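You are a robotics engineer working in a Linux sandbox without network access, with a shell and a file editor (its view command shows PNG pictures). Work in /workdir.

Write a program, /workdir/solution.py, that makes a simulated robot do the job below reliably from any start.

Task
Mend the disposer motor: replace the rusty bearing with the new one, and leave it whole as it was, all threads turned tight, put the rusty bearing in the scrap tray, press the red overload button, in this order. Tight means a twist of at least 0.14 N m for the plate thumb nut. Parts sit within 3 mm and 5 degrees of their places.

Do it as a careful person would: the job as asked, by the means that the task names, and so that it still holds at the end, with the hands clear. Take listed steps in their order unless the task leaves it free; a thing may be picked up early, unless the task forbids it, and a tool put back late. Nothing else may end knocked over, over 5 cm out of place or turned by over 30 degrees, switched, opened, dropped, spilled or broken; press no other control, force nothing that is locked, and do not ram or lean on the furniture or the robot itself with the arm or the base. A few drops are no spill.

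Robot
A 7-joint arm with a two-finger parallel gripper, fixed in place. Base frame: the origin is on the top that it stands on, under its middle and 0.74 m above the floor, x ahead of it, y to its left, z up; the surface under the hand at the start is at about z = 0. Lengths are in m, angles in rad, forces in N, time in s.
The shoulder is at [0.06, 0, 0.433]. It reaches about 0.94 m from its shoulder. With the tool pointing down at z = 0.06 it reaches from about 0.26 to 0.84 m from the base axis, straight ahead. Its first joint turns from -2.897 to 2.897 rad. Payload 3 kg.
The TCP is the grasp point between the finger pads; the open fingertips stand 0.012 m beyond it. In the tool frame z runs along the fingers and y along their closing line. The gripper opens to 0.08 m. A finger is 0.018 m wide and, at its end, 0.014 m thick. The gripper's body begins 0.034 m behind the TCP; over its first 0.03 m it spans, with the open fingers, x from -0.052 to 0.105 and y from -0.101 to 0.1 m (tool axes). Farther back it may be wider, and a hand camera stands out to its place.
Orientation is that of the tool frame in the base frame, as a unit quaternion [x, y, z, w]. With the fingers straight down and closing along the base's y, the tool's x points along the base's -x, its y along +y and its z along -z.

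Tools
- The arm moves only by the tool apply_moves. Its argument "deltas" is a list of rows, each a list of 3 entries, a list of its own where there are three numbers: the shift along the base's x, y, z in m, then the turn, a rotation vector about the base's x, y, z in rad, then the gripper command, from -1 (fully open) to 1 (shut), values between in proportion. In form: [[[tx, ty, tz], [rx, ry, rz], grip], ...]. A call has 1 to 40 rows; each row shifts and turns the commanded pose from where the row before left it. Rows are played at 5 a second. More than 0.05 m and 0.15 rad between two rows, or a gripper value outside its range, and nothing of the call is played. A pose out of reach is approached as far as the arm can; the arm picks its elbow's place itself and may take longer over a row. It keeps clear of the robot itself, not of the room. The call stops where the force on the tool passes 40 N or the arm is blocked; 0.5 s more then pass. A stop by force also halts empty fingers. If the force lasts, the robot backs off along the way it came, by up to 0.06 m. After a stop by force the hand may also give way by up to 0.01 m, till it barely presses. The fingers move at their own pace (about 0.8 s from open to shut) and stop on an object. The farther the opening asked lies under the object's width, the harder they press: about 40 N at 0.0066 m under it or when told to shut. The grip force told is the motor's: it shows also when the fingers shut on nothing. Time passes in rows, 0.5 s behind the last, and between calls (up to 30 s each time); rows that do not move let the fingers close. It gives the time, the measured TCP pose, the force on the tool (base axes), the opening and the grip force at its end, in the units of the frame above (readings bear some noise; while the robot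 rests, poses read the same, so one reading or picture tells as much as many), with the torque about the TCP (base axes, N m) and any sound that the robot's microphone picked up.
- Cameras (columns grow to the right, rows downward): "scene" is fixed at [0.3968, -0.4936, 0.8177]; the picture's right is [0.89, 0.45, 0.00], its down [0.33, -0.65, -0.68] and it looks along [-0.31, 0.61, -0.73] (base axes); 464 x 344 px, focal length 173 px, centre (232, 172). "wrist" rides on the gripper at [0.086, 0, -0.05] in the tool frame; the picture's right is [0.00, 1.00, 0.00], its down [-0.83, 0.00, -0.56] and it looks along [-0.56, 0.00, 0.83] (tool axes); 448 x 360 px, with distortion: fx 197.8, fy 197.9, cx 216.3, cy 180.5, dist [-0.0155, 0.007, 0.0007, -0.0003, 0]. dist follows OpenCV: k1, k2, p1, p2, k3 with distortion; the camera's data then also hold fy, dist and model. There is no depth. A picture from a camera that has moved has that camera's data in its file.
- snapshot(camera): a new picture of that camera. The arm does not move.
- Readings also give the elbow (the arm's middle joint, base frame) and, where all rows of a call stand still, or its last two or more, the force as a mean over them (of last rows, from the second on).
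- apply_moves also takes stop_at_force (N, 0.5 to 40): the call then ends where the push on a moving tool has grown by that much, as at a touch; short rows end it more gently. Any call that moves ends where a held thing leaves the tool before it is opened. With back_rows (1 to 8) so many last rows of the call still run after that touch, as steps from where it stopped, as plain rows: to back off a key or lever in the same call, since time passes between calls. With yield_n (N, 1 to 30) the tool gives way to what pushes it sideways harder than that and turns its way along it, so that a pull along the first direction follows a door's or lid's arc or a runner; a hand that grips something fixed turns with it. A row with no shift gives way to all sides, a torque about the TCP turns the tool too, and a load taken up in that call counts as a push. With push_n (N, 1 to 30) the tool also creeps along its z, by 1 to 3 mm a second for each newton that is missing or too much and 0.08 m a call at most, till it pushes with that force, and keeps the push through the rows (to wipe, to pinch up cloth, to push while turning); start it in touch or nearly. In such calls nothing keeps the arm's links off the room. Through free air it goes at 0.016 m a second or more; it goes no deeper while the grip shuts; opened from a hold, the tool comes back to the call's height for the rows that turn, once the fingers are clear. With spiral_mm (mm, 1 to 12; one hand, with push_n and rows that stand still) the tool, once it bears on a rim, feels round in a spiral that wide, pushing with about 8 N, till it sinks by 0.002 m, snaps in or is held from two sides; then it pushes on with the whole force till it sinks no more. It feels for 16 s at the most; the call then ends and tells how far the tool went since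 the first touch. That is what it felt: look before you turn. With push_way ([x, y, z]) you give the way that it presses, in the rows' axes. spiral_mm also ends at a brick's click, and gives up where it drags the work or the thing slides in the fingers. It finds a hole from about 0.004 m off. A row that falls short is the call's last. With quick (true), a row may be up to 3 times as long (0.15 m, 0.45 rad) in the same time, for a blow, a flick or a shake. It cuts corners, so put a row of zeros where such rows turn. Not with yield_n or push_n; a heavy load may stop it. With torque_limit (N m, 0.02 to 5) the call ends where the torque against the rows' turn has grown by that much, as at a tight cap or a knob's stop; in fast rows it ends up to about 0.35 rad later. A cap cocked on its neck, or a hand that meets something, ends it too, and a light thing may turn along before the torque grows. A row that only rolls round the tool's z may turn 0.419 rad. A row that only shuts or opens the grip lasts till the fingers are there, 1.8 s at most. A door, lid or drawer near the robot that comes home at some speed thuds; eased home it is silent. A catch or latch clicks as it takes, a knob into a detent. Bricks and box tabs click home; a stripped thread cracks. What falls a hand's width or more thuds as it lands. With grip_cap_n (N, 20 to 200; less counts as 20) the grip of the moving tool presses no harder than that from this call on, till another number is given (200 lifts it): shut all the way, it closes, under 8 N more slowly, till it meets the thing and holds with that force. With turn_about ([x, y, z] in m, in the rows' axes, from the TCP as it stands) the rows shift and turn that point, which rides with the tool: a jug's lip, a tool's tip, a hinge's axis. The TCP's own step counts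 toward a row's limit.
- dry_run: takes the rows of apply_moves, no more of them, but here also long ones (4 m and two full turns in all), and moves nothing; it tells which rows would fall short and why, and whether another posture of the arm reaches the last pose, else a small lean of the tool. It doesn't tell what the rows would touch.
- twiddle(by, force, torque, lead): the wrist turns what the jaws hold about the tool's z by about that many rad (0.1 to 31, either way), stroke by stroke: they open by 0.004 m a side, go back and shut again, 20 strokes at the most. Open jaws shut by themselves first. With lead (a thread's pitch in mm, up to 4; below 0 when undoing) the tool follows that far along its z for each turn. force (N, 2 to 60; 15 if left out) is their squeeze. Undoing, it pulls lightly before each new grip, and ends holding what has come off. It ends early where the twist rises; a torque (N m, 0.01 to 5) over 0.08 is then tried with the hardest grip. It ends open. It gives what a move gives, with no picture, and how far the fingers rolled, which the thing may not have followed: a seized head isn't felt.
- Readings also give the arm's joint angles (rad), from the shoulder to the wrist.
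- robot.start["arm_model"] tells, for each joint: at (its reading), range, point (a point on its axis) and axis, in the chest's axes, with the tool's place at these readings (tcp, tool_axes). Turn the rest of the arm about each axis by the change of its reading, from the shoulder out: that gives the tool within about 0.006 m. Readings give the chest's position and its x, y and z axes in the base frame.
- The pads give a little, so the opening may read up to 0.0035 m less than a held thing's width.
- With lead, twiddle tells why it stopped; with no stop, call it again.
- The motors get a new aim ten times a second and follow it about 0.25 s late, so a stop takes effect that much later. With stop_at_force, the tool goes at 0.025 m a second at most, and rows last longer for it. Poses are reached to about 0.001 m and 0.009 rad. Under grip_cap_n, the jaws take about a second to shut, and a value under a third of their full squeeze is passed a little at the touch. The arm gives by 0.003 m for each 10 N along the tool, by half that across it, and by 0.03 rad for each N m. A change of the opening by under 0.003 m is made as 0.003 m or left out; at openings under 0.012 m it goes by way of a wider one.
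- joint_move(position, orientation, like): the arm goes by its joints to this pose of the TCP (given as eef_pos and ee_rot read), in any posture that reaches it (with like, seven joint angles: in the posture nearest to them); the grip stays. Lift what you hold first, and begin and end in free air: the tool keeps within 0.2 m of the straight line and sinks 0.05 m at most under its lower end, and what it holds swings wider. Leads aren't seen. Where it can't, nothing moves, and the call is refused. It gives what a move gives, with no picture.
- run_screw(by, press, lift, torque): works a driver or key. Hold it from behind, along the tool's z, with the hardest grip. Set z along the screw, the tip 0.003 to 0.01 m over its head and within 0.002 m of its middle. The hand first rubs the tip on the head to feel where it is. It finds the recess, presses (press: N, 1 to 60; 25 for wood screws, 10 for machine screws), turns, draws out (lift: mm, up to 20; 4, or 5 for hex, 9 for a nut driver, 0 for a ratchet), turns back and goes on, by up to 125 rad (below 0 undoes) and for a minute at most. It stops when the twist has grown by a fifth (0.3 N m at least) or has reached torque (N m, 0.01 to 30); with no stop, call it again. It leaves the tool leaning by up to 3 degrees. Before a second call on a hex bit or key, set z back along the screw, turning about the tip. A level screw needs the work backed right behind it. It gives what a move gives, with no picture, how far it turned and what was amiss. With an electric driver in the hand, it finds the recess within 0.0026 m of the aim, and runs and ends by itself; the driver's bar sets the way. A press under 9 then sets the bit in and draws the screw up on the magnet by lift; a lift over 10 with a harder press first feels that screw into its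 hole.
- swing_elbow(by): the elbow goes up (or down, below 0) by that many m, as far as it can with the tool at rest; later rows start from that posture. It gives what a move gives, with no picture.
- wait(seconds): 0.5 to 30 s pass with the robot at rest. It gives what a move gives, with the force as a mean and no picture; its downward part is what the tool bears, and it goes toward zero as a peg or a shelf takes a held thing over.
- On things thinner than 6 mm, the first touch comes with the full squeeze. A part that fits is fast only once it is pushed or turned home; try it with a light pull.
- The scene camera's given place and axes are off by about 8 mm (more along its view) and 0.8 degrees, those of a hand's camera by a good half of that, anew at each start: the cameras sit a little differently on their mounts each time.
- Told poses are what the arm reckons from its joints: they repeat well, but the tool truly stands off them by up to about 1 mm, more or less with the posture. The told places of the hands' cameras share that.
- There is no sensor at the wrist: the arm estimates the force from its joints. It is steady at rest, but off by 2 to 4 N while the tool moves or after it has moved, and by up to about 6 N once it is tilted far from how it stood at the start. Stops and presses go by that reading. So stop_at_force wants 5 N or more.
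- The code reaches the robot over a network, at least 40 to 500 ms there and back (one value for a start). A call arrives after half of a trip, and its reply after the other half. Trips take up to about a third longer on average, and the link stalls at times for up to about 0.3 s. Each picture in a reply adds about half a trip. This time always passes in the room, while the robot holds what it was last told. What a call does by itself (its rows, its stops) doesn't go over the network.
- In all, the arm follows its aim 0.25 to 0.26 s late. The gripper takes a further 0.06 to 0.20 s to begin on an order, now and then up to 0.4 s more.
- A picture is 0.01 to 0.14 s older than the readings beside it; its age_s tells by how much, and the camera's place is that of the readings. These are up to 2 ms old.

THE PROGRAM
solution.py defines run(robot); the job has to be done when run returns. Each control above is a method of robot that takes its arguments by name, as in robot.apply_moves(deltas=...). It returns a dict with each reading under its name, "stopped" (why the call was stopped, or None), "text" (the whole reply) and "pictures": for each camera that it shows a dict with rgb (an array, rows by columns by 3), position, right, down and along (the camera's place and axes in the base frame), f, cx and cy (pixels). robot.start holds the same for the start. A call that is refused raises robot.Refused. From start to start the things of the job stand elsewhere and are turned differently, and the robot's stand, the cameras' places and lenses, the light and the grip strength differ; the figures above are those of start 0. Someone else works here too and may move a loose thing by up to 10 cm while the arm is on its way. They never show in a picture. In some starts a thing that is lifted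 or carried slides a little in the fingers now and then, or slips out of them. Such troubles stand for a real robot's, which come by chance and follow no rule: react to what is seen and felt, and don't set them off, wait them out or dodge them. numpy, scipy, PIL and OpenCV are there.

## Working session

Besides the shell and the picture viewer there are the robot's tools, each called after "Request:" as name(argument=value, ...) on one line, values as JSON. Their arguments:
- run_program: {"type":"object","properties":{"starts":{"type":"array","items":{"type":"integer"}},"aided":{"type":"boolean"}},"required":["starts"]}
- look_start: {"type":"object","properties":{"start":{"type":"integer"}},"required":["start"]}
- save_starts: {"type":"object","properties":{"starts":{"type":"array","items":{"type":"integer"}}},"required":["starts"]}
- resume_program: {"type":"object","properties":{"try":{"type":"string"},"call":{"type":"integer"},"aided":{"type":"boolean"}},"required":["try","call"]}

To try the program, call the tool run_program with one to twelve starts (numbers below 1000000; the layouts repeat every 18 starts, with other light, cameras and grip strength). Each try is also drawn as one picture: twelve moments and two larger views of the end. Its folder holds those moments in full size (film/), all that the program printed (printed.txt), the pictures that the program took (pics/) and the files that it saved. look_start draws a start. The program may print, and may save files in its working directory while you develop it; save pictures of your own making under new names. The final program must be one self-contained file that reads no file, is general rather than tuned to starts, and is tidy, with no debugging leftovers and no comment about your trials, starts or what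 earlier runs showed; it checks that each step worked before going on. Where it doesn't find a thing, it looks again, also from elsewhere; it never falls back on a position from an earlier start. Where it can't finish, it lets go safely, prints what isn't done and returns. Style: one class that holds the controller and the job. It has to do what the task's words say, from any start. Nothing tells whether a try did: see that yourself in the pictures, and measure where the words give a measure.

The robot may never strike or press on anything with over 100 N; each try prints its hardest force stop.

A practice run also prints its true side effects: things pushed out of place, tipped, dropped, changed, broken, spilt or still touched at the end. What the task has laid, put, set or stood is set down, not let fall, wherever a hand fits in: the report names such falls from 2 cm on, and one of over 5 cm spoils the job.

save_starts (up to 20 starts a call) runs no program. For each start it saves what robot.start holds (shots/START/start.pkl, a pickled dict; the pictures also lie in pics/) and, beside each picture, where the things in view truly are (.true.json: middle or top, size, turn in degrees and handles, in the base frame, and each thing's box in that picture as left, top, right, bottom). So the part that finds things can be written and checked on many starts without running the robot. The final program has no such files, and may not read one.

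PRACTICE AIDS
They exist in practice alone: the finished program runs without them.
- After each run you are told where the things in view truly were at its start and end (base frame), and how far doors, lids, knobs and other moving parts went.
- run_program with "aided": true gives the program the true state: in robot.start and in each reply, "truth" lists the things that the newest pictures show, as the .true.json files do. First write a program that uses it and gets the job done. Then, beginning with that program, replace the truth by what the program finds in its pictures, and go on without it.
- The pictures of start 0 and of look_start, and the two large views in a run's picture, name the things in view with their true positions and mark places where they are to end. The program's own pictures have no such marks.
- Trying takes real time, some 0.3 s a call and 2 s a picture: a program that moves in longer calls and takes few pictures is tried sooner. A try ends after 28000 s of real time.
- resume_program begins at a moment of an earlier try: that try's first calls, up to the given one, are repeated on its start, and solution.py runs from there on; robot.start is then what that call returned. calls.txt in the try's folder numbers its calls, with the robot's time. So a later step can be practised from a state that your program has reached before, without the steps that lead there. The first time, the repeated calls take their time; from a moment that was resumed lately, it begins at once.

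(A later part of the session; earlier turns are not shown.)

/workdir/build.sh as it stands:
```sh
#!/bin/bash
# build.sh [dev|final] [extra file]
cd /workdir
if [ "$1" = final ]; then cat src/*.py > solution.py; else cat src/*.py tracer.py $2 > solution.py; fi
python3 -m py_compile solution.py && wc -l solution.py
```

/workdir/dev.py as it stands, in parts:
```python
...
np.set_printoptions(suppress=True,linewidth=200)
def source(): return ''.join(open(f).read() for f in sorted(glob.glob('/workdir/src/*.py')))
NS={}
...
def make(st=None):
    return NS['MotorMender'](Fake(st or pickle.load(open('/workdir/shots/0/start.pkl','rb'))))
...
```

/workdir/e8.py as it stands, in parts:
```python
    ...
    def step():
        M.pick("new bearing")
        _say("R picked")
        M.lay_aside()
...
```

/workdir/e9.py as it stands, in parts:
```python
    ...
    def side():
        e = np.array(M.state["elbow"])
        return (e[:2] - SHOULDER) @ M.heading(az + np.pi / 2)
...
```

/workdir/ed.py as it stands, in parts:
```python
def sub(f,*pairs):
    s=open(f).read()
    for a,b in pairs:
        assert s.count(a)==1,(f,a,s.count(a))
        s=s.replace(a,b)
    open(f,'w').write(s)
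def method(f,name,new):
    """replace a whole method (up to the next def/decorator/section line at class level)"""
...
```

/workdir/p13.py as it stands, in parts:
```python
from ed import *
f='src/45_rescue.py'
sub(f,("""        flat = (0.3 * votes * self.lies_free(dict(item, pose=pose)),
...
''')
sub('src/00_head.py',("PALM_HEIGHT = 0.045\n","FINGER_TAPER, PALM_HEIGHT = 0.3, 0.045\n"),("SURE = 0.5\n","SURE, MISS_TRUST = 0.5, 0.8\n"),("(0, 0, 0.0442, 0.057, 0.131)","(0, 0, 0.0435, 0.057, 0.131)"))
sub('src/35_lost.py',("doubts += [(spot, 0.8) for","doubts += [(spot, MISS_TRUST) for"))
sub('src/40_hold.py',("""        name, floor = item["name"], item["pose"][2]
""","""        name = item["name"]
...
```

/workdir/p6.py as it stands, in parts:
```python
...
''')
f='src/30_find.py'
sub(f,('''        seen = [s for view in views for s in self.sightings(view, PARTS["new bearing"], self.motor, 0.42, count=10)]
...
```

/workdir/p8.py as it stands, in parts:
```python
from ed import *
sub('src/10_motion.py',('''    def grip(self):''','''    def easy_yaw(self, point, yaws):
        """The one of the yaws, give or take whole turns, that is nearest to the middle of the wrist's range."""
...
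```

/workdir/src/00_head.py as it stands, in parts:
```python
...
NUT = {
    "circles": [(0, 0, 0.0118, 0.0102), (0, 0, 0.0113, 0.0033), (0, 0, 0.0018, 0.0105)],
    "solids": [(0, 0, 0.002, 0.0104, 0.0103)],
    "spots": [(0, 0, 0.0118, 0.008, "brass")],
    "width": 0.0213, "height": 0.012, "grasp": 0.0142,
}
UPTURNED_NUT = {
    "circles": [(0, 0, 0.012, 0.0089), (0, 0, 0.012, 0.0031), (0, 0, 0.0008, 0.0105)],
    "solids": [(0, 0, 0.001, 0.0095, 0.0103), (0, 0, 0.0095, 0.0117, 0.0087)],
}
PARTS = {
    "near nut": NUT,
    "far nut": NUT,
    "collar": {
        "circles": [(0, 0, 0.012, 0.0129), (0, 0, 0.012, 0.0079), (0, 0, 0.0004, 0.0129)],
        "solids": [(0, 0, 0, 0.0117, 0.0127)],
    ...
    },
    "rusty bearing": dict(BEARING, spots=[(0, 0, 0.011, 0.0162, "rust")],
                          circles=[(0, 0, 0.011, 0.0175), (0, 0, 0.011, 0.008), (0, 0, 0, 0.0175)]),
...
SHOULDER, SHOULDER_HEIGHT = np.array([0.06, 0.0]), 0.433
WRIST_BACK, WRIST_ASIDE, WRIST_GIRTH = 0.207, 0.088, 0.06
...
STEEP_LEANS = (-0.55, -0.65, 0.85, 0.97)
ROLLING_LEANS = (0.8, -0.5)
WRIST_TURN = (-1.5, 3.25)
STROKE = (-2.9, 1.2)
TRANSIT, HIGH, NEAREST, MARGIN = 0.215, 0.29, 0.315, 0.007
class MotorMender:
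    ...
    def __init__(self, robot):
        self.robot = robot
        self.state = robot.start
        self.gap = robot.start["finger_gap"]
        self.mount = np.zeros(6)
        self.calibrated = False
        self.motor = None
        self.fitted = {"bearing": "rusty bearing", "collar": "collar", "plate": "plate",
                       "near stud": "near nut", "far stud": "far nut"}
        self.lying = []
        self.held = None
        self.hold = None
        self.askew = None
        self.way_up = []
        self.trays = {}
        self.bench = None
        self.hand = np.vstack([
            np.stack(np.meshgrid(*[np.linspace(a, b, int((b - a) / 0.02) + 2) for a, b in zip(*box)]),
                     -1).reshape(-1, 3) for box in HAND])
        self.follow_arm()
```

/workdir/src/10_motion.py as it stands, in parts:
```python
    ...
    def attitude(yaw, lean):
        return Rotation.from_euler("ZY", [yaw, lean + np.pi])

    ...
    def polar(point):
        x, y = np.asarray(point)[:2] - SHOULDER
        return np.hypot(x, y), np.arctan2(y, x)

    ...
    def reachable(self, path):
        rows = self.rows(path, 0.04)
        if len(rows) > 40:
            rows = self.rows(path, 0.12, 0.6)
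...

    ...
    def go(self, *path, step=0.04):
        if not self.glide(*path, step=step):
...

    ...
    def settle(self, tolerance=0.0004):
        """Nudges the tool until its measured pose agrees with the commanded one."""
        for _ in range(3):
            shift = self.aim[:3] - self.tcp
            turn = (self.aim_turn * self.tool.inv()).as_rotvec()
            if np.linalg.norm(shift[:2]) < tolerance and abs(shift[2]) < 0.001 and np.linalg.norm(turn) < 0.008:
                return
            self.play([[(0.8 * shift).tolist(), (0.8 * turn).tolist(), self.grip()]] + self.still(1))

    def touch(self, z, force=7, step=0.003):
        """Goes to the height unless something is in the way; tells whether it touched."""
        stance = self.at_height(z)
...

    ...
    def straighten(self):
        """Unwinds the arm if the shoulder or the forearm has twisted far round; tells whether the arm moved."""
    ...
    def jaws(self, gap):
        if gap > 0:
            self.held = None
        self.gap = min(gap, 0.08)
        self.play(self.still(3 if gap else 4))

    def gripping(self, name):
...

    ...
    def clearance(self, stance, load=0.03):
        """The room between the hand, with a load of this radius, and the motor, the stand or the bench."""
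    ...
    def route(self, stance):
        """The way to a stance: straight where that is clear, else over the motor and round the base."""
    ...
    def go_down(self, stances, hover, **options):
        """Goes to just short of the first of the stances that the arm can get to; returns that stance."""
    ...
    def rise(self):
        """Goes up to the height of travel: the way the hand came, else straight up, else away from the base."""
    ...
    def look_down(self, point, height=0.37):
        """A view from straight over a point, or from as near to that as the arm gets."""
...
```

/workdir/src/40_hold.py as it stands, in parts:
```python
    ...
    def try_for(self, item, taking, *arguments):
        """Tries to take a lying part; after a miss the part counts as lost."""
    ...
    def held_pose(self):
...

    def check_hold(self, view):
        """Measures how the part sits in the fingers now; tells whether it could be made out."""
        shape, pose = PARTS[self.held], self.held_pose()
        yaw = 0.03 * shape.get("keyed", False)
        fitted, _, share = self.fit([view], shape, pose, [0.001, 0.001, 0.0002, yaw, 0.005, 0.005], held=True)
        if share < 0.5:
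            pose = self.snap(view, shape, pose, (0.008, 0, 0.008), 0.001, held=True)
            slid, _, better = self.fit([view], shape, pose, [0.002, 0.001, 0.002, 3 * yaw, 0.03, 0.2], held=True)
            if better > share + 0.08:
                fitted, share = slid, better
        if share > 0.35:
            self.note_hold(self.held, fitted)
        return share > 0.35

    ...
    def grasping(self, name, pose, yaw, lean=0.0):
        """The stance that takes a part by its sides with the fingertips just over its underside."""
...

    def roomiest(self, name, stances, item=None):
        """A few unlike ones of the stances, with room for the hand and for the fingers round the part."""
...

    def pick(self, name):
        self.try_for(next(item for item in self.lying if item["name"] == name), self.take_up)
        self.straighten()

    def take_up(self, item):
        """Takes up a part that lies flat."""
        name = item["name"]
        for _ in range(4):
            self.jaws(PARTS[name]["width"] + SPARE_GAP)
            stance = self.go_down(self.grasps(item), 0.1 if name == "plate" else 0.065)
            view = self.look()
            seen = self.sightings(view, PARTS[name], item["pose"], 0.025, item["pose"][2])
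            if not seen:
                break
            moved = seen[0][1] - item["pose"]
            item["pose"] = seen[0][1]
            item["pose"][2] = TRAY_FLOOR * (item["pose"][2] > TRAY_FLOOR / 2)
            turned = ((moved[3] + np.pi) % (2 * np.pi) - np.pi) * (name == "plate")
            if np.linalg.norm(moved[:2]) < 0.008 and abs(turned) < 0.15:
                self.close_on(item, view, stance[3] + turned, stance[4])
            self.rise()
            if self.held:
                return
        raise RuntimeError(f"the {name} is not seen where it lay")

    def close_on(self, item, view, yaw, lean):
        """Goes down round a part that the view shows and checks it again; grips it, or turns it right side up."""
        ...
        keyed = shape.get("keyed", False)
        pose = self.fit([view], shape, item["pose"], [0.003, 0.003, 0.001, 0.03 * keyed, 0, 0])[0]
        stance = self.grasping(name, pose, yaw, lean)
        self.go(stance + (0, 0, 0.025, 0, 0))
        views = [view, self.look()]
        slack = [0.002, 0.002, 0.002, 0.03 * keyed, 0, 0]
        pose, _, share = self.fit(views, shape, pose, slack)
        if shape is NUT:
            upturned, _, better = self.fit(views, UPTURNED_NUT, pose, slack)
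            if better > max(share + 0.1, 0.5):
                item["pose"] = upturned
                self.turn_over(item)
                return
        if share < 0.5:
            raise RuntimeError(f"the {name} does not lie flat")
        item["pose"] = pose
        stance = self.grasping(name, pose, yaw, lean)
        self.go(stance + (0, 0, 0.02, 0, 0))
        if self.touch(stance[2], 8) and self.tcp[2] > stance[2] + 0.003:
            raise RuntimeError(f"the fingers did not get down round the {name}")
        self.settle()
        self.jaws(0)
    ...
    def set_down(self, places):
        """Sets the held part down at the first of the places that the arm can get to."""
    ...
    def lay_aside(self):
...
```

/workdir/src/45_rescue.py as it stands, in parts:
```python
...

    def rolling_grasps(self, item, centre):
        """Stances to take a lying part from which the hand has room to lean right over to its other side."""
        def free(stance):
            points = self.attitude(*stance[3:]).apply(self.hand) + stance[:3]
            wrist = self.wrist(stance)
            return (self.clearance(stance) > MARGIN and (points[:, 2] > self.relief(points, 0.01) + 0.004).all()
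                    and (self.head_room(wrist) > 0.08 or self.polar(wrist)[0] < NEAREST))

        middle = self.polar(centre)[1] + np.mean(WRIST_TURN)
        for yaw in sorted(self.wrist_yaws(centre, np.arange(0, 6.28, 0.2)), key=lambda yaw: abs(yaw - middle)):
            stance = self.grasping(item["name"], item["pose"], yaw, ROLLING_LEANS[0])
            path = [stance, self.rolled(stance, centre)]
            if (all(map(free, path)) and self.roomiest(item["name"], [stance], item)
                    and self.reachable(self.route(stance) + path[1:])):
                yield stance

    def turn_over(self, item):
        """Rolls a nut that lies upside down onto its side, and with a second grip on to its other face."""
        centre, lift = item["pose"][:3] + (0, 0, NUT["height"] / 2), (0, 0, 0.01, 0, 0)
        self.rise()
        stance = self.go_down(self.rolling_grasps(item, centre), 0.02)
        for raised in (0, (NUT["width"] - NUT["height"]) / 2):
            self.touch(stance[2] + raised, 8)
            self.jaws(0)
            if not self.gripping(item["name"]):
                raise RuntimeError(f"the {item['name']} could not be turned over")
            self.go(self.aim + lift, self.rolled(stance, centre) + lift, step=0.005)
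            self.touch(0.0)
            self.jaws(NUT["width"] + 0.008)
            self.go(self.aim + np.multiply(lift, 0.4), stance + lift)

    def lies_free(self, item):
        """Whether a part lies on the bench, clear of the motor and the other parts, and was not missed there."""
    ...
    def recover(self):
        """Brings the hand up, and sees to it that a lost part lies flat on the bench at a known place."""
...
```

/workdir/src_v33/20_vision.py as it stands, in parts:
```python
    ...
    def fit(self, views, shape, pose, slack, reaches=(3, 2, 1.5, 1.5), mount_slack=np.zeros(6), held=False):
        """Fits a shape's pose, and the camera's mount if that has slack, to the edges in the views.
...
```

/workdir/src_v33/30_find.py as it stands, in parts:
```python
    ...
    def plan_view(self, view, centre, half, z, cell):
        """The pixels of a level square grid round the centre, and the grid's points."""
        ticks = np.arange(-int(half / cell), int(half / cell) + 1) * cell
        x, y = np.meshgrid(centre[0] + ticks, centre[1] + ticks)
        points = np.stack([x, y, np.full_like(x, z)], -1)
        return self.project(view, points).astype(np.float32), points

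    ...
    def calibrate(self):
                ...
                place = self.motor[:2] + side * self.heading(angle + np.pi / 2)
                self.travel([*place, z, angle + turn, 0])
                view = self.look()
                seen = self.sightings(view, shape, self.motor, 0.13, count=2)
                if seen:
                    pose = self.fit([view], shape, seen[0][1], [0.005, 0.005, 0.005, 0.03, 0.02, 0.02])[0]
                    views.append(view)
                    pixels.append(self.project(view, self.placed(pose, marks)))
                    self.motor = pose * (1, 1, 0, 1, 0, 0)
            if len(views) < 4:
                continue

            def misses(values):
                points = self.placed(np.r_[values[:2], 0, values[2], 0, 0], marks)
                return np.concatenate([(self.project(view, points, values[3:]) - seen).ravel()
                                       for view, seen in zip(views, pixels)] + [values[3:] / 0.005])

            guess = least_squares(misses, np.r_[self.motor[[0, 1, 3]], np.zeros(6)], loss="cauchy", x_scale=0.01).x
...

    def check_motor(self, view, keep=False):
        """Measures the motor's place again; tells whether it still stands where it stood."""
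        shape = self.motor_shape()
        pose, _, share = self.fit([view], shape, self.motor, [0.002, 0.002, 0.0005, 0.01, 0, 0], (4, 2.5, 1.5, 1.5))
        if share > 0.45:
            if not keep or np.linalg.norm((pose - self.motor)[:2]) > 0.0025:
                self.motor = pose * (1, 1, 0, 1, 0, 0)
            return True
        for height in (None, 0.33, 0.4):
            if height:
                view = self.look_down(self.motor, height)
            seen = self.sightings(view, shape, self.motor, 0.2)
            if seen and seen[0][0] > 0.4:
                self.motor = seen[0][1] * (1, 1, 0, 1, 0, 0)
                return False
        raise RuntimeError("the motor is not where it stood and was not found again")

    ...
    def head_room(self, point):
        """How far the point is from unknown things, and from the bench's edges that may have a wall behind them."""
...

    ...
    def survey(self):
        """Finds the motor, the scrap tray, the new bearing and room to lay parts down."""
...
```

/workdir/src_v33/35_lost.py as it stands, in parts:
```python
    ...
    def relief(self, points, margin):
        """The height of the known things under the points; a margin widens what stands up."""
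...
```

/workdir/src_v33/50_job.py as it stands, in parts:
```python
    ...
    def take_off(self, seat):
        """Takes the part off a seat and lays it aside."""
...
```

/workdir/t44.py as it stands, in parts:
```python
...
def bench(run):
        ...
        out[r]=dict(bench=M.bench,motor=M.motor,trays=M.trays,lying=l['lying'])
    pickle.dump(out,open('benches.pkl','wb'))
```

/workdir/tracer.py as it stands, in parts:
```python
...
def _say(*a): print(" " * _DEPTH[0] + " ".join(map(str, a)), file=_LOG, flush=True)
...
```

```bash
cd /workdir && cp -r src src_v36 && cat > /tmp/p.py <<'E'
import sys; sys.path.insert(0,'/workdir')
from ed import *
sub('src/00_head.py',
 ("ROLLING_LEANS = (0.8, -0.5)\n","ROLLING_LEANS, ROLLING_ROOM = (0.8, -0.5), 0.25\n"),
 ("        self.askew = None\n","        self.askew = None\n        self.upturned = False\n"))
sub('src/10_motion.py',
 ("        if gap > 0:\n            self.held = None\n","        if gap > 0:\n            self.held, self.upturned = None, False\n"))
sub('src/30_find.py',
 ("def check_motor(self, view, keep=False):","def check_motor(self, view):"),
 ("""            if not keep or np.linalg.norm((pose - self.motor)[:2]) > 0.0025:
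                self.motor = pose * (1, 1, 0, 1, 0, 0)
""","""            self.motor = pose * (1, 1, 0, 1, 0, 0)
"""))
sub('src/40_hold.py',
 ("        shape, pose = PARTS[self.held], self.held_pose()\n","        shape, pose = UPTURNED_NUT if self.upturned else PARTS[self.held], self.held_pose()\n"),
 ("""        \"\"\"Goes down round a part that the view shows and checks it again; grips it, or turns it right side up.\"\"\"""",
  """        \"\"\"Goes down round a part that the view shows, checks how it lies, and grips it.\"\"\""""),
 ("""            upturned, _, better = self.fit(views, UPTURNED_NUT, pose, slack)
            if better > max(share + 0.1, 0.5):
                item["pose"] = upturned
                self.turn_over(item)
                return
""","""            other, _, better = self.fit(views, UPTURNED_NUT, pose, slack)
            if better > share + 0.1:
                pose, share, self.upturned = other, better, True
"""),
 ("        for _ in range(4):\n            self.jaws(PARTS[name]","        for _ in range(3):\n            self.jaws(PARTS[name]"),
 ("""                self.close_on(item, view, stance[3] + turned, stance[4])
            self.rise()
            if self.held:
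""","""                self.close_on(item, view, stance[3] + turned, stance[4])
            self.rise()
            if self.held:
"""))
method('src/40_hold.py','pick','''
    def pick(self, name):
        """Takes up a lying part, right side up."""
        for _ in range(3):
            self.try_for(next(item for item in self.lying if item["name"] == name), self.take_up)
            self.straighten()
            if not self.upturned:
                return
            self.set_down(self.rolling_places())
            self.try_for(self.lying[-1], self.turn_over)
        raise RuntimeError(f"the {name} does not come to lie right side up")
''')
method('src/45_rescue.py','rolled','''
    def rolled(self, stance, place):
        """The stance that holds a nut, gripped at the place, a little over it with the hand leant the other way."""
        centre = place + (0, 0, NUT["height"] / 2)
        offset = self.attitude(*stance[3:]).inv().apply(centre - stance[:3])
        turn = self.attitude(stance[3], ROLLING_LEANS[1])
        return np.r_[centre + (0, 0, 0.004) - turn.apply(offset), stance[3], ROLLING_LEANS[1]]
''')
method('src/45_rescue.py','rolling_grasps','''
    def rolling_grasps(self, name, place, item=None):
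        """Stances to take a nut at the place, from which the arm has room to lean right over to its other side."""
        def free(stance):
            turn = self.attitude(*stance[3:])
            points, back = turn.apply(self.hand) + stance[:3], stance[:3] - turn.apply([0, 0, WRIST_BACK])
            return (self.clearance(stance) > MARGIN and (points[:, 2] > self.relief(points, 0.01) + 0.004).all()
                    and np.linalg.norm(back[:2] - self.motor[:2]) > ROLLING_ROOM)

        azimuth = self.polar(place)[1]
        for turn in np.copysign((0.9, 1.1, 0.7, 1.3, 0.5), self.polar(self.motor)[1] - azimuth):
            stance = self.grasping(name, place, azimuth + turn, ROLLING_LEANS[0])
            path = [stance, self.rolled(stance, place)]
            if (all(map(free, path)) and self.roomiest(name, [stance], item)
                    and self.reachable(self.route(stance) + path[1:])):
                yield stance

    def rolling_places(self):
        """Free places on the bench where the held nut can be rolled over, far from the motor and from walls."""
        points = self.bench["points"]
        reach, away = (np.linalg.norm(points - centre, axis=1) for centre in (SHOULDER, self.motor[:2]))
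        room = np.minimum(self.bench["room"], self.bench["inside"] - 0.005)
        for item in self.lying:
            radius = PARTS[item["name"]]["circles"][0][3]
            room = np.minimum(room, np.linalg.norm(points - item["pose"][:2], axis=1) - radius)
        merit = (np.minimum(away, 0.33) + 0.5 * np.minimum(self.bench["head room"], 0.25)
                 + 2 * np.minimum(room, 0.06) - 0.2 * np.abs(reach - 0.62))
        usable = (room > 0.03) & (reach > 0.4) & (reach < 0.7) & (away > ROLLING_ROOM)
        tried = []
        for spot in points[usable][np.argsort(-merit[usable])]:
            if len(tried) < 8 and all(np.linalg.norm(spot - other) > 0.03 for other in tried):
                tried.append(spot)
                if next(self.rolling_grasps(self.held, np.r_[spot, 0.0]), None) is not None:
                    yield np.r_[spot, 0.0]
''')
method('src/45_rescue.py','turn_over','''
    def turn_over(self, item):
        """Rolls a nut that lies upside down onto its side, and with a second grip on to its other face."""
        name, place, lift = item["name"], item["pose"][:3], np.array([0, 0, 0.01, 0, 0])
        stance = self.go_down(self.rolling_grasps(name, place, item), 0.02)
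        for raised in (0, (NUT["width"] - NUT["height"]) / 2):
            self.touch(stance[2] + raised, 8)
            self.jaws(0)
            if not self.gripping(name):
                raise RuntimeError(f"the {name} could not be turned over")
            self.go(self.aim + lift, self.rolled(stance, place) + lift, step=0.005)
            self.touch(0.0)
            self.jaws(NUT["width"] + 0.008)
            self.go(self.aim + 0.4 * lift, stance + lift)
        self.rise()
''')
E
python3 /tmp/p.py && grep -n "check_motor(" src/*.py && cat > t46.py <<'E'
from dev import *
B=pickle.load(open('benches.pkl','rb'))
for r,b in B.items():
    M=make(); M.bench=b['bench']; M.motor=b['motor']; M.trays=b['trays']; M.calibrated=True
    M.lying=[dict(i,misses=[]) for i in b['lying'] if i['name'] in('rusty bearing','far nut')]; M.held='near nut'
    M.reachable=lambda p:True
    out=[]
    for p in M.rolling_places():
        out.append((round(M.polar(p)[0],2),round(np.linalg.norm(p[:2]-M.motor[:2]),2),round(M.head_room(p),2),[round(s[3]-M.polar(p)[1],1) for s in M.rolling_grasps('near nut',p)]))
    print(r,len(out),str(out[:2]).replace('np.float64','').replace('np.float32',''))
E
python3 t46.py
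```

```text
src/30_find.py:185:    def check_motor(self, view):
src/50_job.py:18:            if self.held == "plate" or self.check_motor(view):
src/50_job.py:141:        if name != "plate" and not self.check_motor(view):
033_start54 8 [((0.66), (0.33), (0.42), [(0.9), (1.1), (0.7), (1.3), (0.5)]), ((0.68), (0.33), (0.39), [(0.9), (1.1), (0.7), (1.3), (0.5)])]
033_start55 8 [((0.67), (0.33), (0.41), [(0.9), (1.1), (0.7), (1.3)]), ((0.67), (0.32), (0.38), [(1.1), (1.3)])]
033_start56 7 [((0.69), (0.29), (0.43), [(0.9), (1.1), (0.7), (0.5)]), ((0.66), (0.27), (0.43), [(0.9), (0.7), (0.5)])]
033_start57 8 [((0.62), (0.33), (0.4), [(0.9), (1.1), (0.7), (1.3), (0.5)]), ((0.65), (0.33), (0.38), [(0.9), (1.1), (0.7), (1.3), (0.5)])]
033_start58 6 [((0.63), (0.33), (0.41), [(0.9), (1.1), (0.7), (0.5)]), ((0.66), (0.33), (0.38), [(0.9), (1.1), (0.7), (1.3), (0.5)])]
033_start59 7 [((0.7), (0.31), (0.4), [(0.9), (1.1), (0.7), (1.3), (0.5)]), ((0.67), (0.29), (0.4), [(0.9), (1.1), (0.7), (0.5)])]
033_start60 8 [((0.62), (0.33), (0.42), [(0.9), (1.1), (0.7), (1.3), (0.5)]), ((0.65), (0.34), (0.41), [(0.9), (0.7), (0.5)])]
033_start61 7 [((0.66), (0.33), (0.46), [(0.9), (1.1), (0.7), (1.3), (0.5)]), ((0.67), (0.33), (0.43), [(0.9), (1.1), (0.7), (1.3), (0.5)])]
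033_start62 8 [((0.69), (0.31), (0.5), [(0.9), (1.1), (1.3)]), ((0.66), (0.28), (0.48), [(0.9), (1.1), (0.7), (1.3), (0.5)])]
033_start63 7 [((0.64), (0.33), (0.17), [(1.1), (1.3)]), ((0.63), (0.3), (0.2), [(1.3)])]
033_start64 8 [((0.62), (0.34), (0.36), [(0.9), (1.1), (0.7), (1.3), (0.5)]), ((0.62), (0.37), (0.43), [(0.9), (1.1), (0.7), (1.3), (0.5)])]
033_start65 8 [((0.69), (0.29), (0.27), [(0.9), (1.1), (0.7), (1.3), (0.5)]), ((0.66), (0.26), (0.29), [(0.9), (1.1), (0.7), (0.5)])]
035_start66 7 [((0.65), (0.33), (0.42), [(0.9), (1.1), (0.7), (1.3), (0.5)]), ((0.68), (0.33), (0.4), [(0.9), (1.1), (0.7), (1.3), (0.5)])]
035_start67 8 [((0.62), (0.34), (0.41), [(0.9), (1.1), (0.7), (1.3), (0.5)]), ((0.63), (0.33), (0.37), [(0.9), (1.1), (0.7), (1.3), (0.5)])]
035_start68 8 [((0.67), (0.33), (0.4), [(0.9), (1.1), (0.7), (1.3), (0.5)]), ((0.7), (0.33), (0.38), [(0.9), (1.1), (0.7), (1.3), (0.5)])]
035_start69 5 [((0.7), (0.28), (0.37), [(0.9), (1.1), (0.7), (1.3), (0.5)]), ((0.67), (0.26), (0.38), [(0.9), (1.1), (0.7), (0.5)])]
035_start70 8 [((0.62), (0.33), (0.39), [(0.9), (1.1), (0.7), (1.3), (0.5)]), ((0.64), (0.33), (0.36), [(0.9), (1.1), (0.7), (1.3), (0.5)])]
035_start71 7 [((0.67), (0.33), (0.45), [(0.9), (1.1), (0.7), (1.3), (0.5)]), ((0.7), (0.33), (0.43), [(0.9), (1.1), (0.7), (1.3), (0.5)])]
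```

```bash
cd /workdir && cat > e10.py <<'E'


def experiment(M):
    """Takes a nut off, turns it upside down, then has the job's own code fetch it."""
    def tilt():
        M.look_down(M.lying[-1]["pose"], 0.25)
        t = [t for t in _LOOKS[-1]["truth"] if "nut" in t["name"] and t["centre"][2] < 0.1]
        return [(x["centre"], x.get("tilt")) for x in t]
    def once(step):
        for _ in range(2):
            try:
                M.recover(); step(); return None
            except (RuntimeError, M.robot.Refused) as e:
                print("  trouble:", e)
        raise ValueError("gave up")
    M.survey()
    once(lambda: M.take_off("near stud"))
    def flip():
        M.pick("near nut")
        M.set_down(M.rolling_places())
        M.try_for(M.lying[-1], M.turn_over)
    _say("R flip"); once(flip); print("flipped", tilt())
    def fetch():
        M.pick("near nut")
        M.lay_aside()
    _say("R fetch"); once(fetch); print("fetched", tilt())
E
./build.sh dev e10.py
```

```text
1838 solution.py
```

Request:
run_program(starts=[54,56,58,59,61,62,63,65,69,64], aided=true)

```text
start 54: the program ran to its end; ended at 343 s after 216 calls; force stops 0; side effects: none; picture: runs/037_start54/film.png
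truly, at the start (base frame, m): jammed disposer motor middle [0.482, 0.182, 0.083], turned -43.0 degrees; new bearing middle [0.244, 0.137, 0.01], turned -11.0 degrees; motor end plate middle [0.482, 0.182, 0.16], turned -43.0 degrees; plate thumb nut middle [0.432, 0.228, 0.16], turned -43.0 degrees; plate thumb nut middle [0.533, 0.135, 0.16], turned -43.0 degrees; jam scrap top [0.708, 0.22, 0.004], turned 19.0 degrees; red overload button middle [0.469, 0.123, 0.153], slid to -0.0 (shut 0.0, open 0.004)
truly, at the end (base frame, m): jammed disposer motor middle [0.482, 0.182, 0.083], turned -43.0 degrees; new bearing middle [0.244, 0.137, 0.01], turned -11.0 degrees; motor end plate middle [0.482, 0.182, 0.16], turned -43.0 degrees; plate thumb nut middle [0.521, -0.027, 0.006], turned -136.0 degrees; plate thumb nut middle [0.533, 0.135, 0.16], turned -43.0 degrees; jam scrap top [0.708, 0.22, 0.004], turned 19.0 degrees; red overload button middle [0.469, 0.123, 0.153], slid to -0.0 (shut 0.0, open 0.004); scrap tray middle [0.708, 0.22, 0.011], turned 19.0 degrees; spare bearing tray middle [0.244, 0.137, 0.006], turned -11.0 degrees
truly, parts that move: red overload button slides from 0 (shut) to 4 (open) mm: -0 at the start, -0 to -0 on the way, -0 at the end
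flipped [([0.714, -0.058, 0.006], 180)]
fetched [([0.521, -0.027, 0.006], 0)]

start 56: the program ran to its end; ended at 373 s after 248 calls; force stops 0; side effects: none; picture: runs/037_start56/film.png
truly, at the start (base frame, m): jammed disposer motor middle [0.272, 0.494, 0.083], turned 55.0 degrees; new bearing middle [0.057, 0.248, 0.01], turned 36.0 degrees; motor end plate middle [0.272, 0.494, 0.16], turned 55.0 degrees; plate thumb nut middle [0.232, 0.438, 0.16], turned 55.0 degrees; plate thumb nut middle [0.312, 0.55, 0.16], turned 55.0 degrees; jam scrap top [0.371, 0.698, 0.004], turned 66.0 degrees
truly, at the end (base frame, m): jammed disposer motor middle [0.272, 0.494, 0.083], turned 55.0 degrees; new bearing middle [0.057, 0.248, 0.01], turned 36.0 degrees; motor end plate middle [0.272, 0.494, 0.16], turned 55.0 degrees; plate thumb nut middle [0.431, 0.358, 0.006], turned -69.0 degrees; plate thumb nut middle [0.312, 0.55, 0.16], turned 55.0 degrees; jam scrap top [0.371, 0.698, 0.004], turned 66.0 degrees; red overload button middle [0.332, 0.488, 0.153], slid to -0.0 (shut 0.0, open 0.004); scrap tray middle [0.371, 0.698, 0.011], turned 66.0 degrees
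truly, parts that move: red overload button slides from 0 (shut) to 4 (open) mm: -0 at the start, -0 to -0 on the way, -0 at the end
flipped [([0.52, 0.428, 0.006], 180)]
  trouble: the near nut does not lie flat
fetched [([0.431, 0.358, 0.006], 0)]

start 58: the program ran to its end; ended at 343 s after 217 calls; force stops 0; side effects: none; picture: runs/037_start58/film.png
truly, at the start (base frame, m): jammed disposer motor middle [0.183, 0.42, 0.083], turned 59.0 degrees; new bearing middle [-0.057, 0.262, 0.01], turned 17.0 degrees; motor end plate middle [0.183, 0.42, 0.16], turned 59.0 degrees; plate thumb nut middle [0.148, 0.361, 0.16], turned 59.0 degrees; plate thumb nut middle [0.219, 0.479, 0.16], turned 59.0 degrees; jam scrap top [0.348, 0.56, 0.004], turned 64.0 degrees; red overload button middle [0.243, 0.419, 0.153], slid to -0.0 (shut 0.0, open 0.004)
truly, at the end (base frame, m): jammed disposer motor middle [0.183, 0.42, 0.083], turned 59.0 degrees; new bearing middle [-0.057, 0.262, 0.01], turned 17.0 degrees; motor end plate middle [0.183, 0.42, 0.16], turned 59.0 degrees; plate thumb nut middle [0.335, 0.269, 0.006], turned -17.0 degrees; plate thumb nut middle [0.219, 0.479, 0.16], turned 59.0 degrees; jam scrap top [0.348, 0.56, 0.004], turned 64.0 degrees; red overload button middle [0.243, 0.419, 0.153], slid to -0.0 (shut 0.0, open 0.004); scrap tray middle [0.348, 0.56, 0.011], turned 64.0 degrees
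truly, parts that move: red overload button slides from 0 (shut) to 4 (open) mm: -0 at the start, -0 to -0 on the way, -0 at the end
flipped [([0.502, 0.485, 0.006], 180)]
fetched [([0.335, 0.269, 0.006], 0)]

start 59: the program ran to its end; ended at 387 s after 240 calls; force stops 0; side effects: none; picture: runs/037_start59/film.png
truly, at the start (base frame, m): jammed disposer motor middle [0.251, 0.47, 0.083], turned 54.0 degrees; new bearing middle [0.061, 0.25, 0.01], turned 56.0 degrees; motor end plate middle [0.251, 0.47, 0.16], turned 54.0 degrees; plate thumb nut middle [0.211, 0.414, 0.16], turned 54.0 degrees; plate thumb nut middle [0.292, 0.526, 0.16], turned 54.0 degrees; jam scrap top [0.419, 0.623, 0.004], turned 36.0 degrees
truly, at the end (base frame, m): jammed disposer motor middle [0.251, 0.47, 0.083], turned 54.0 degrees; new bearing middle [0.061, 0.25, 0.01], turned 56.0 degrees; motor end plate middle [0.251, 0.47, 0.16], turned 54.0 degrees; plate thumb nut middle [0.412, 0.326, 0.006], turned -9.0 degrees; plate thumb nut middle [0.292, 0.526, 0.16], turned 54.0 degrees; jam scrap top [0.419, 0.623, 0.004], turned 36.0 degrees; red overload button middle [0.311, 0.464, 0.153], slid to -0.0 (shut 0.0, open 0.004); scrap tray middle [0.419, 0.623, 0.011], turned 36.0 degrees
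truly, parts that move: red overload button slides from 0 (shut) to 4 (open) mm: -0 at the start, -0 to -0 on the way, -0 at the end
flipped [([0.565, 0.484, 0.006], 180)]
  trouble: the near nut does not lie flat
fetched [([0.412, 0.326, 0.006], 0)]

start 61: the program ran to its end; ended at 346 s after 216 calls; force stops 0; side effects: none; picture: runs/037_start61/film.png
truly, at the start (base frame, m): jammed disposer motor middle [0.505, 0.115, 0.083], turned -5.0 degrees; new bearing middle [0.284, 0.132, 0.01], turned -34.0 degrees; motor end plate middle [0.505, 0.115, 0.16], turned -5.0 degrees; plate thumb nut middle [0.436, 0.12, 0.16], turned -5.0 degrees; plate thumb nut middle [0.574, 0.109, 0.16], turned -5.0 degrees; jam scrap top [0.779, 0.049, 0.004], turned 31.0 degrees; red overload button middle [0.531, 0.06, 0.153], slid to -0.0 (shut 0.0, open 0.004); grinding chamber leaflet middle [0.615, 0.478, 0.813], turned 0.0 degrees
truly, at the end (base frame, m): jammed disposer motor middle [0.505, 0.115, 0.083], turned -5.0 degrees; new bearing middle [0.284, 0.132, 0.01], turned -34.0 degrees; motor end plate middle [0.505, 0.115, 0.16], turned -5.0 degrees; plate thumb nut middle [0.665, -0.03, 0.006], turned -78.0 degrees; plate thumb nut middle [0.574, 0.109, 0.16], turned -5.0 degrees; jam scrap top [0.779, 0.049, 0.004], turned 31.0 degrees; red overload button middle [0.531, 0.06, 0.153], slid to -0.0 (shut 0.0, open 0.004); scrap tray middle [0.779, 0.049, 0.011], turned 31.0 degrees; disposer motor leaflet middle [0.757, 0.336, 0.133], turned 0.0 degrees
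truly, parts that move: red overload button slides from 0 (shut) to 4 (open) mm: -0 at the start, -0 to -0 on the way, -0 at the end
flipped [([0.687, -0.16, 0.006], 180)]
fetched [([0.665, -0.03, 0.006], 0)]

start 62: the program ran to its end; ended at 368 s after 223 calls; force stops 0; side effects: none; picture: runs/037_start62/film.png
truly, at the start (base frame, m): jammed disposer motor middle [0.523, 0.099, 0.083], turned -55.0 degrees; new bearing middle [0.239, 0.109, 0.01], turned -17.0 degrees; motor end plate middle [0.523, 0.099, 0.16], turned -55.0 degrees; plate thumb nut middle [0.483, 0.155, 0.16], turned -55.0 degrees; plate thumb nut middle [0.563, 0.043, 0.16], turned -55.0 degrees; jam scrap top [0.753, 0.209, 0.004], turned 5.0 degrees; red overload button middle [0.498, 0.044, 0.153], slid to -0.0 (shut 0.0, open 0.004)
truly, at the end (base frame, m): jammed disposer motor middle [0.522, 0.099, 0.083], turned -54.0 degrees; new bearing middle [0.239, 0.109, 0.01], turned -17.0 degrees; motor end plate middle [0.522, 0.099, 0.16], turned -54.0 degrees; plate thumb nut middle [0.587, -0.101, 0.006], turned 162.0 degrees; plate thumb nut middle [0.562, 0.043, 0.16], turned -54.0 degrees; jam scrap top [0.753, 0.209, 0.004], turned 5.0 degrees; red overload button middle [0.497, 0.044, 0.153], slid to -0.0 (shut 0.0, open 0.004); scrap tray middle [0.753, 0.209, 0.011], turned 5.0 degrees
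truly, parts that move: red overload button slides from 0 (shut) to 4 (open) mm: -0 at the start, -0 to -0 on the way, -0 at the end
flipped [([0.746, -0.109, 0.006], 180)]
fetched [([0.587, -0.101, 0.006], 0)]

start 63: the program ran to its end; ended at 303 s after 189 calls; force stops 0; side effects: none; picture: runs/037_start63/film.png
truly, at the start (base frame, m): jammed disposer motor middle [0.411, -0.142, 0.083], turned -64.0 degrees; new bearing middle [0.3, 0.056, 0.01], turned -16.0 degrees; motor end plate middle [0.411, -0.142, 0.16], turned -64.0 degrees; plate thumb nut middle [0.381, -0.08, 0.16], turned -64.0 degrees; plate thumb nut middle [0.442, -0.203, 0.16], turned -64.0 degrees; jam scrap top [0.627, -0.295, 0.004], turned -14.0 degrees; red overload button middle [0.378, -0.191, 0.153], slid to -0.0 (shut 0.0, open 0.004)
truly, at the end (base frame, m): jammed disposer motor middle [0.411, -0.142, 0.083], turned -64.0 degrees; new bearing middle [0.3, 0.056, 0.01], turned -16.0 degrees; motor end plate middle [0.411, -0.142, 0.16], turned -64.0 degrees; plate thumb nut middle [0.395, -0.351, 0.006], turned 172.0 degrees; plate thumb nut middle [0.442, -0.203, 0.16], turned -64.0 degrees; jam scrap top [0.627, -0.295, 0.004], turned -14.0 degrees; red overload button middle [0.378, -0.191, 0.153], slid to -0.0 (shut 0.0, open 0.004); scrap tray middle [0.627, -0.295, 0.011], turned -14.0 degrees
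truly, parts that move: red overload button slides from 0 (shut) to 4 (open) mm: -0 at the start, -0 to -0 on the way, -0 at the end
flipped []
  trouble: the near nut slipped out of the fingers
fetched [([0.395, -0.351, 0.006], 0)]

start 65: the program ran to its end; ended at 364 s after 225 calls; force stops 0; side effects: none; picture: runs/037_start65/film.png
truly, at the start (base frame, m): jammed disposer motor middle [0.276, 0.47, 0.083], turned 65.0 degrees; new bearing middle [-0.009, 0.279, 0.01], turned 51.0 degrees; motor end plate middle [0.276, 0.47, 0.16], turned 65.0 degrees; plate thumb nut middle [0.246, 0.408, 0.16], turned 65.0 degrees; plate thumb nut middle [0.306, 0.532, 0.16], turned 65.0 degrees; jam scrap top [0.432, 0.621, 0.004], turned 45.0 degrees; red overload button middle [0.336, 0.475, 0.153], slid to -0.0 (shut 0.0, open 0.004)
truly, at the end (base frame, m): jammed disposer motor middle [0.276, 0.47, 0.083], turned 65.0 degrees; new bearing middle [-0.009, 0.279, 0.01], turned 51.0 degrees; motor end plate middle [0.276, 0.47, 0.16], turned 65.0 degrees; plate thumb nut middle [0.436, 0.333, 0.006], turned -78.0 degrees; jam scrap top [0.432, 0.621, 0.004], turned 45.0 degrees; red overload button middle [0.336, 0.475, 0.153], slid to -0.0 (shut 0.0, open 0.004); scrap tray middle [0.432, 0.621, 0.011], turned 45.0 degrees
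truly, parts that move: red overload button slides from 0 (shut) to 4 (open) mm: -0 at the start, -0 to -0 on the way, -0 at the end
flipped [([0.565, 0.476, 0.006], 180)]
fetched [([0.436, 0.333, 0.006], 0)]

start 69: the program ran to its end; ended at 414 s after 222 calls; force stops 0; side effects: none; picture: runs/037_start69/film.png
truly, at the start (base frame, m): jammed disposer motor middle [0.563, 0.109, 0.083], turned 44.0 degrees; new bearing middle [0.299, 0.119, 0.01], turned 27.0 degrees; motor end plate middle [0.563, 0.109, 0.16], turned 44.0 degrees; plate thumb nut middle [0.514, 0.061, 0.16], turned 44.0 degrees; plate thumb nut middle [0.613, 0.157, 0.16], turned 44.0 degrees; jam scrap top [0.793, 0.153, 0.004], turned 19.0 degrees; red overload button middle [0.621, 0.092, 0.153], slid to -0.0 (shut 0.0, open 0.004)
truly, at the end (base frame, m): jammed disposer motor middle [0.563, 0.109, 0.083], turned 44.0 degrees; new bearing middle [0.299, 0.119, 0.01], turned 27.0 degrees; motor end plate middle [0.563, 0.109, 0.16], turned 44.0 degrees; plate thumb nut middle [0.565, -0.099, 0.006], turned -58.0 degrees; jam scrap top [0.793, 0.153, 0.004], turned 19.0 degrees; red overload button middle [0.621, 0.092, 0.153], slid to -0.0 (shut 0.0, open 0.004); scrap tray middle [0.793, 0.153, 0.011], turned 19.0 degrees
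truly, parts that move: red overload button slides from 0 (shut) to 4 (open) mm: -0 at the start, -0 to -0 on the way, -0 at the end
flipped [([0.75, -0.107, 0.006], 180)]
fetched [([0.565, -0.099, 0.006], 0)]

start 64: the program ran to its end; ended at 352 s after 226 calls; force stops 0; side effects: none; picture: runs/037_start64/film.png
truly, at the start (base frame, m): jammed disposer motor middle [0.399, 0.15, 0.083], turned -6.0 degrees; new bearing middle [0.204, 0.156, 0.01], turned -4.0 degrees; motor end plate middle [0.399, 0.15, 0.16], turned -6.0 degrees; plate thumb nut middle [0.467, 0.143, 0.16], turned -6.0 degrees; jam scrap top [0.629, 0.212, 0.004], turned -47.0 degrees; red overload button middle [0.423, 0.095, 0.153], slid to -0.0 (shut 0.0, open 0.004)
truly, at the end (base frame, m): jammed disposer motor middle [0.398, 0.15, 0.083], turned -6.0 degrees; new bearing middle [0.204, 0.156, 0.01], turned -4.0 degrees; motor end plate middle [0.398, 0.15, 0.16], turned -6.0 degrees; plate thumb nut middle [0.478, -0.051, 0.006], turned -110.0 degrees; plate thumb nut middle [0.467, 0.143, 0.16], turned -6.0 degrees; jam scrap top [0.629, 0.212, 0.004], turned -47.0 degrees; red overload button middle [0.423, 0.095, 0.153], slid to -0.0 (shut 0.0, open 0.004); scrap tray middle [0.629, 0.212, 0.011], turned -47.0 degrees
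truly, parts that move: red overload button slides from 0 (shut) to 4 (open) mm: -0 at the start, -0 to -0 on the way, -0 at the end
flipped []
  trouble: the near nut is not seen where it lay
fetched [([0.478, -0.051, 0.006], 0)]
```

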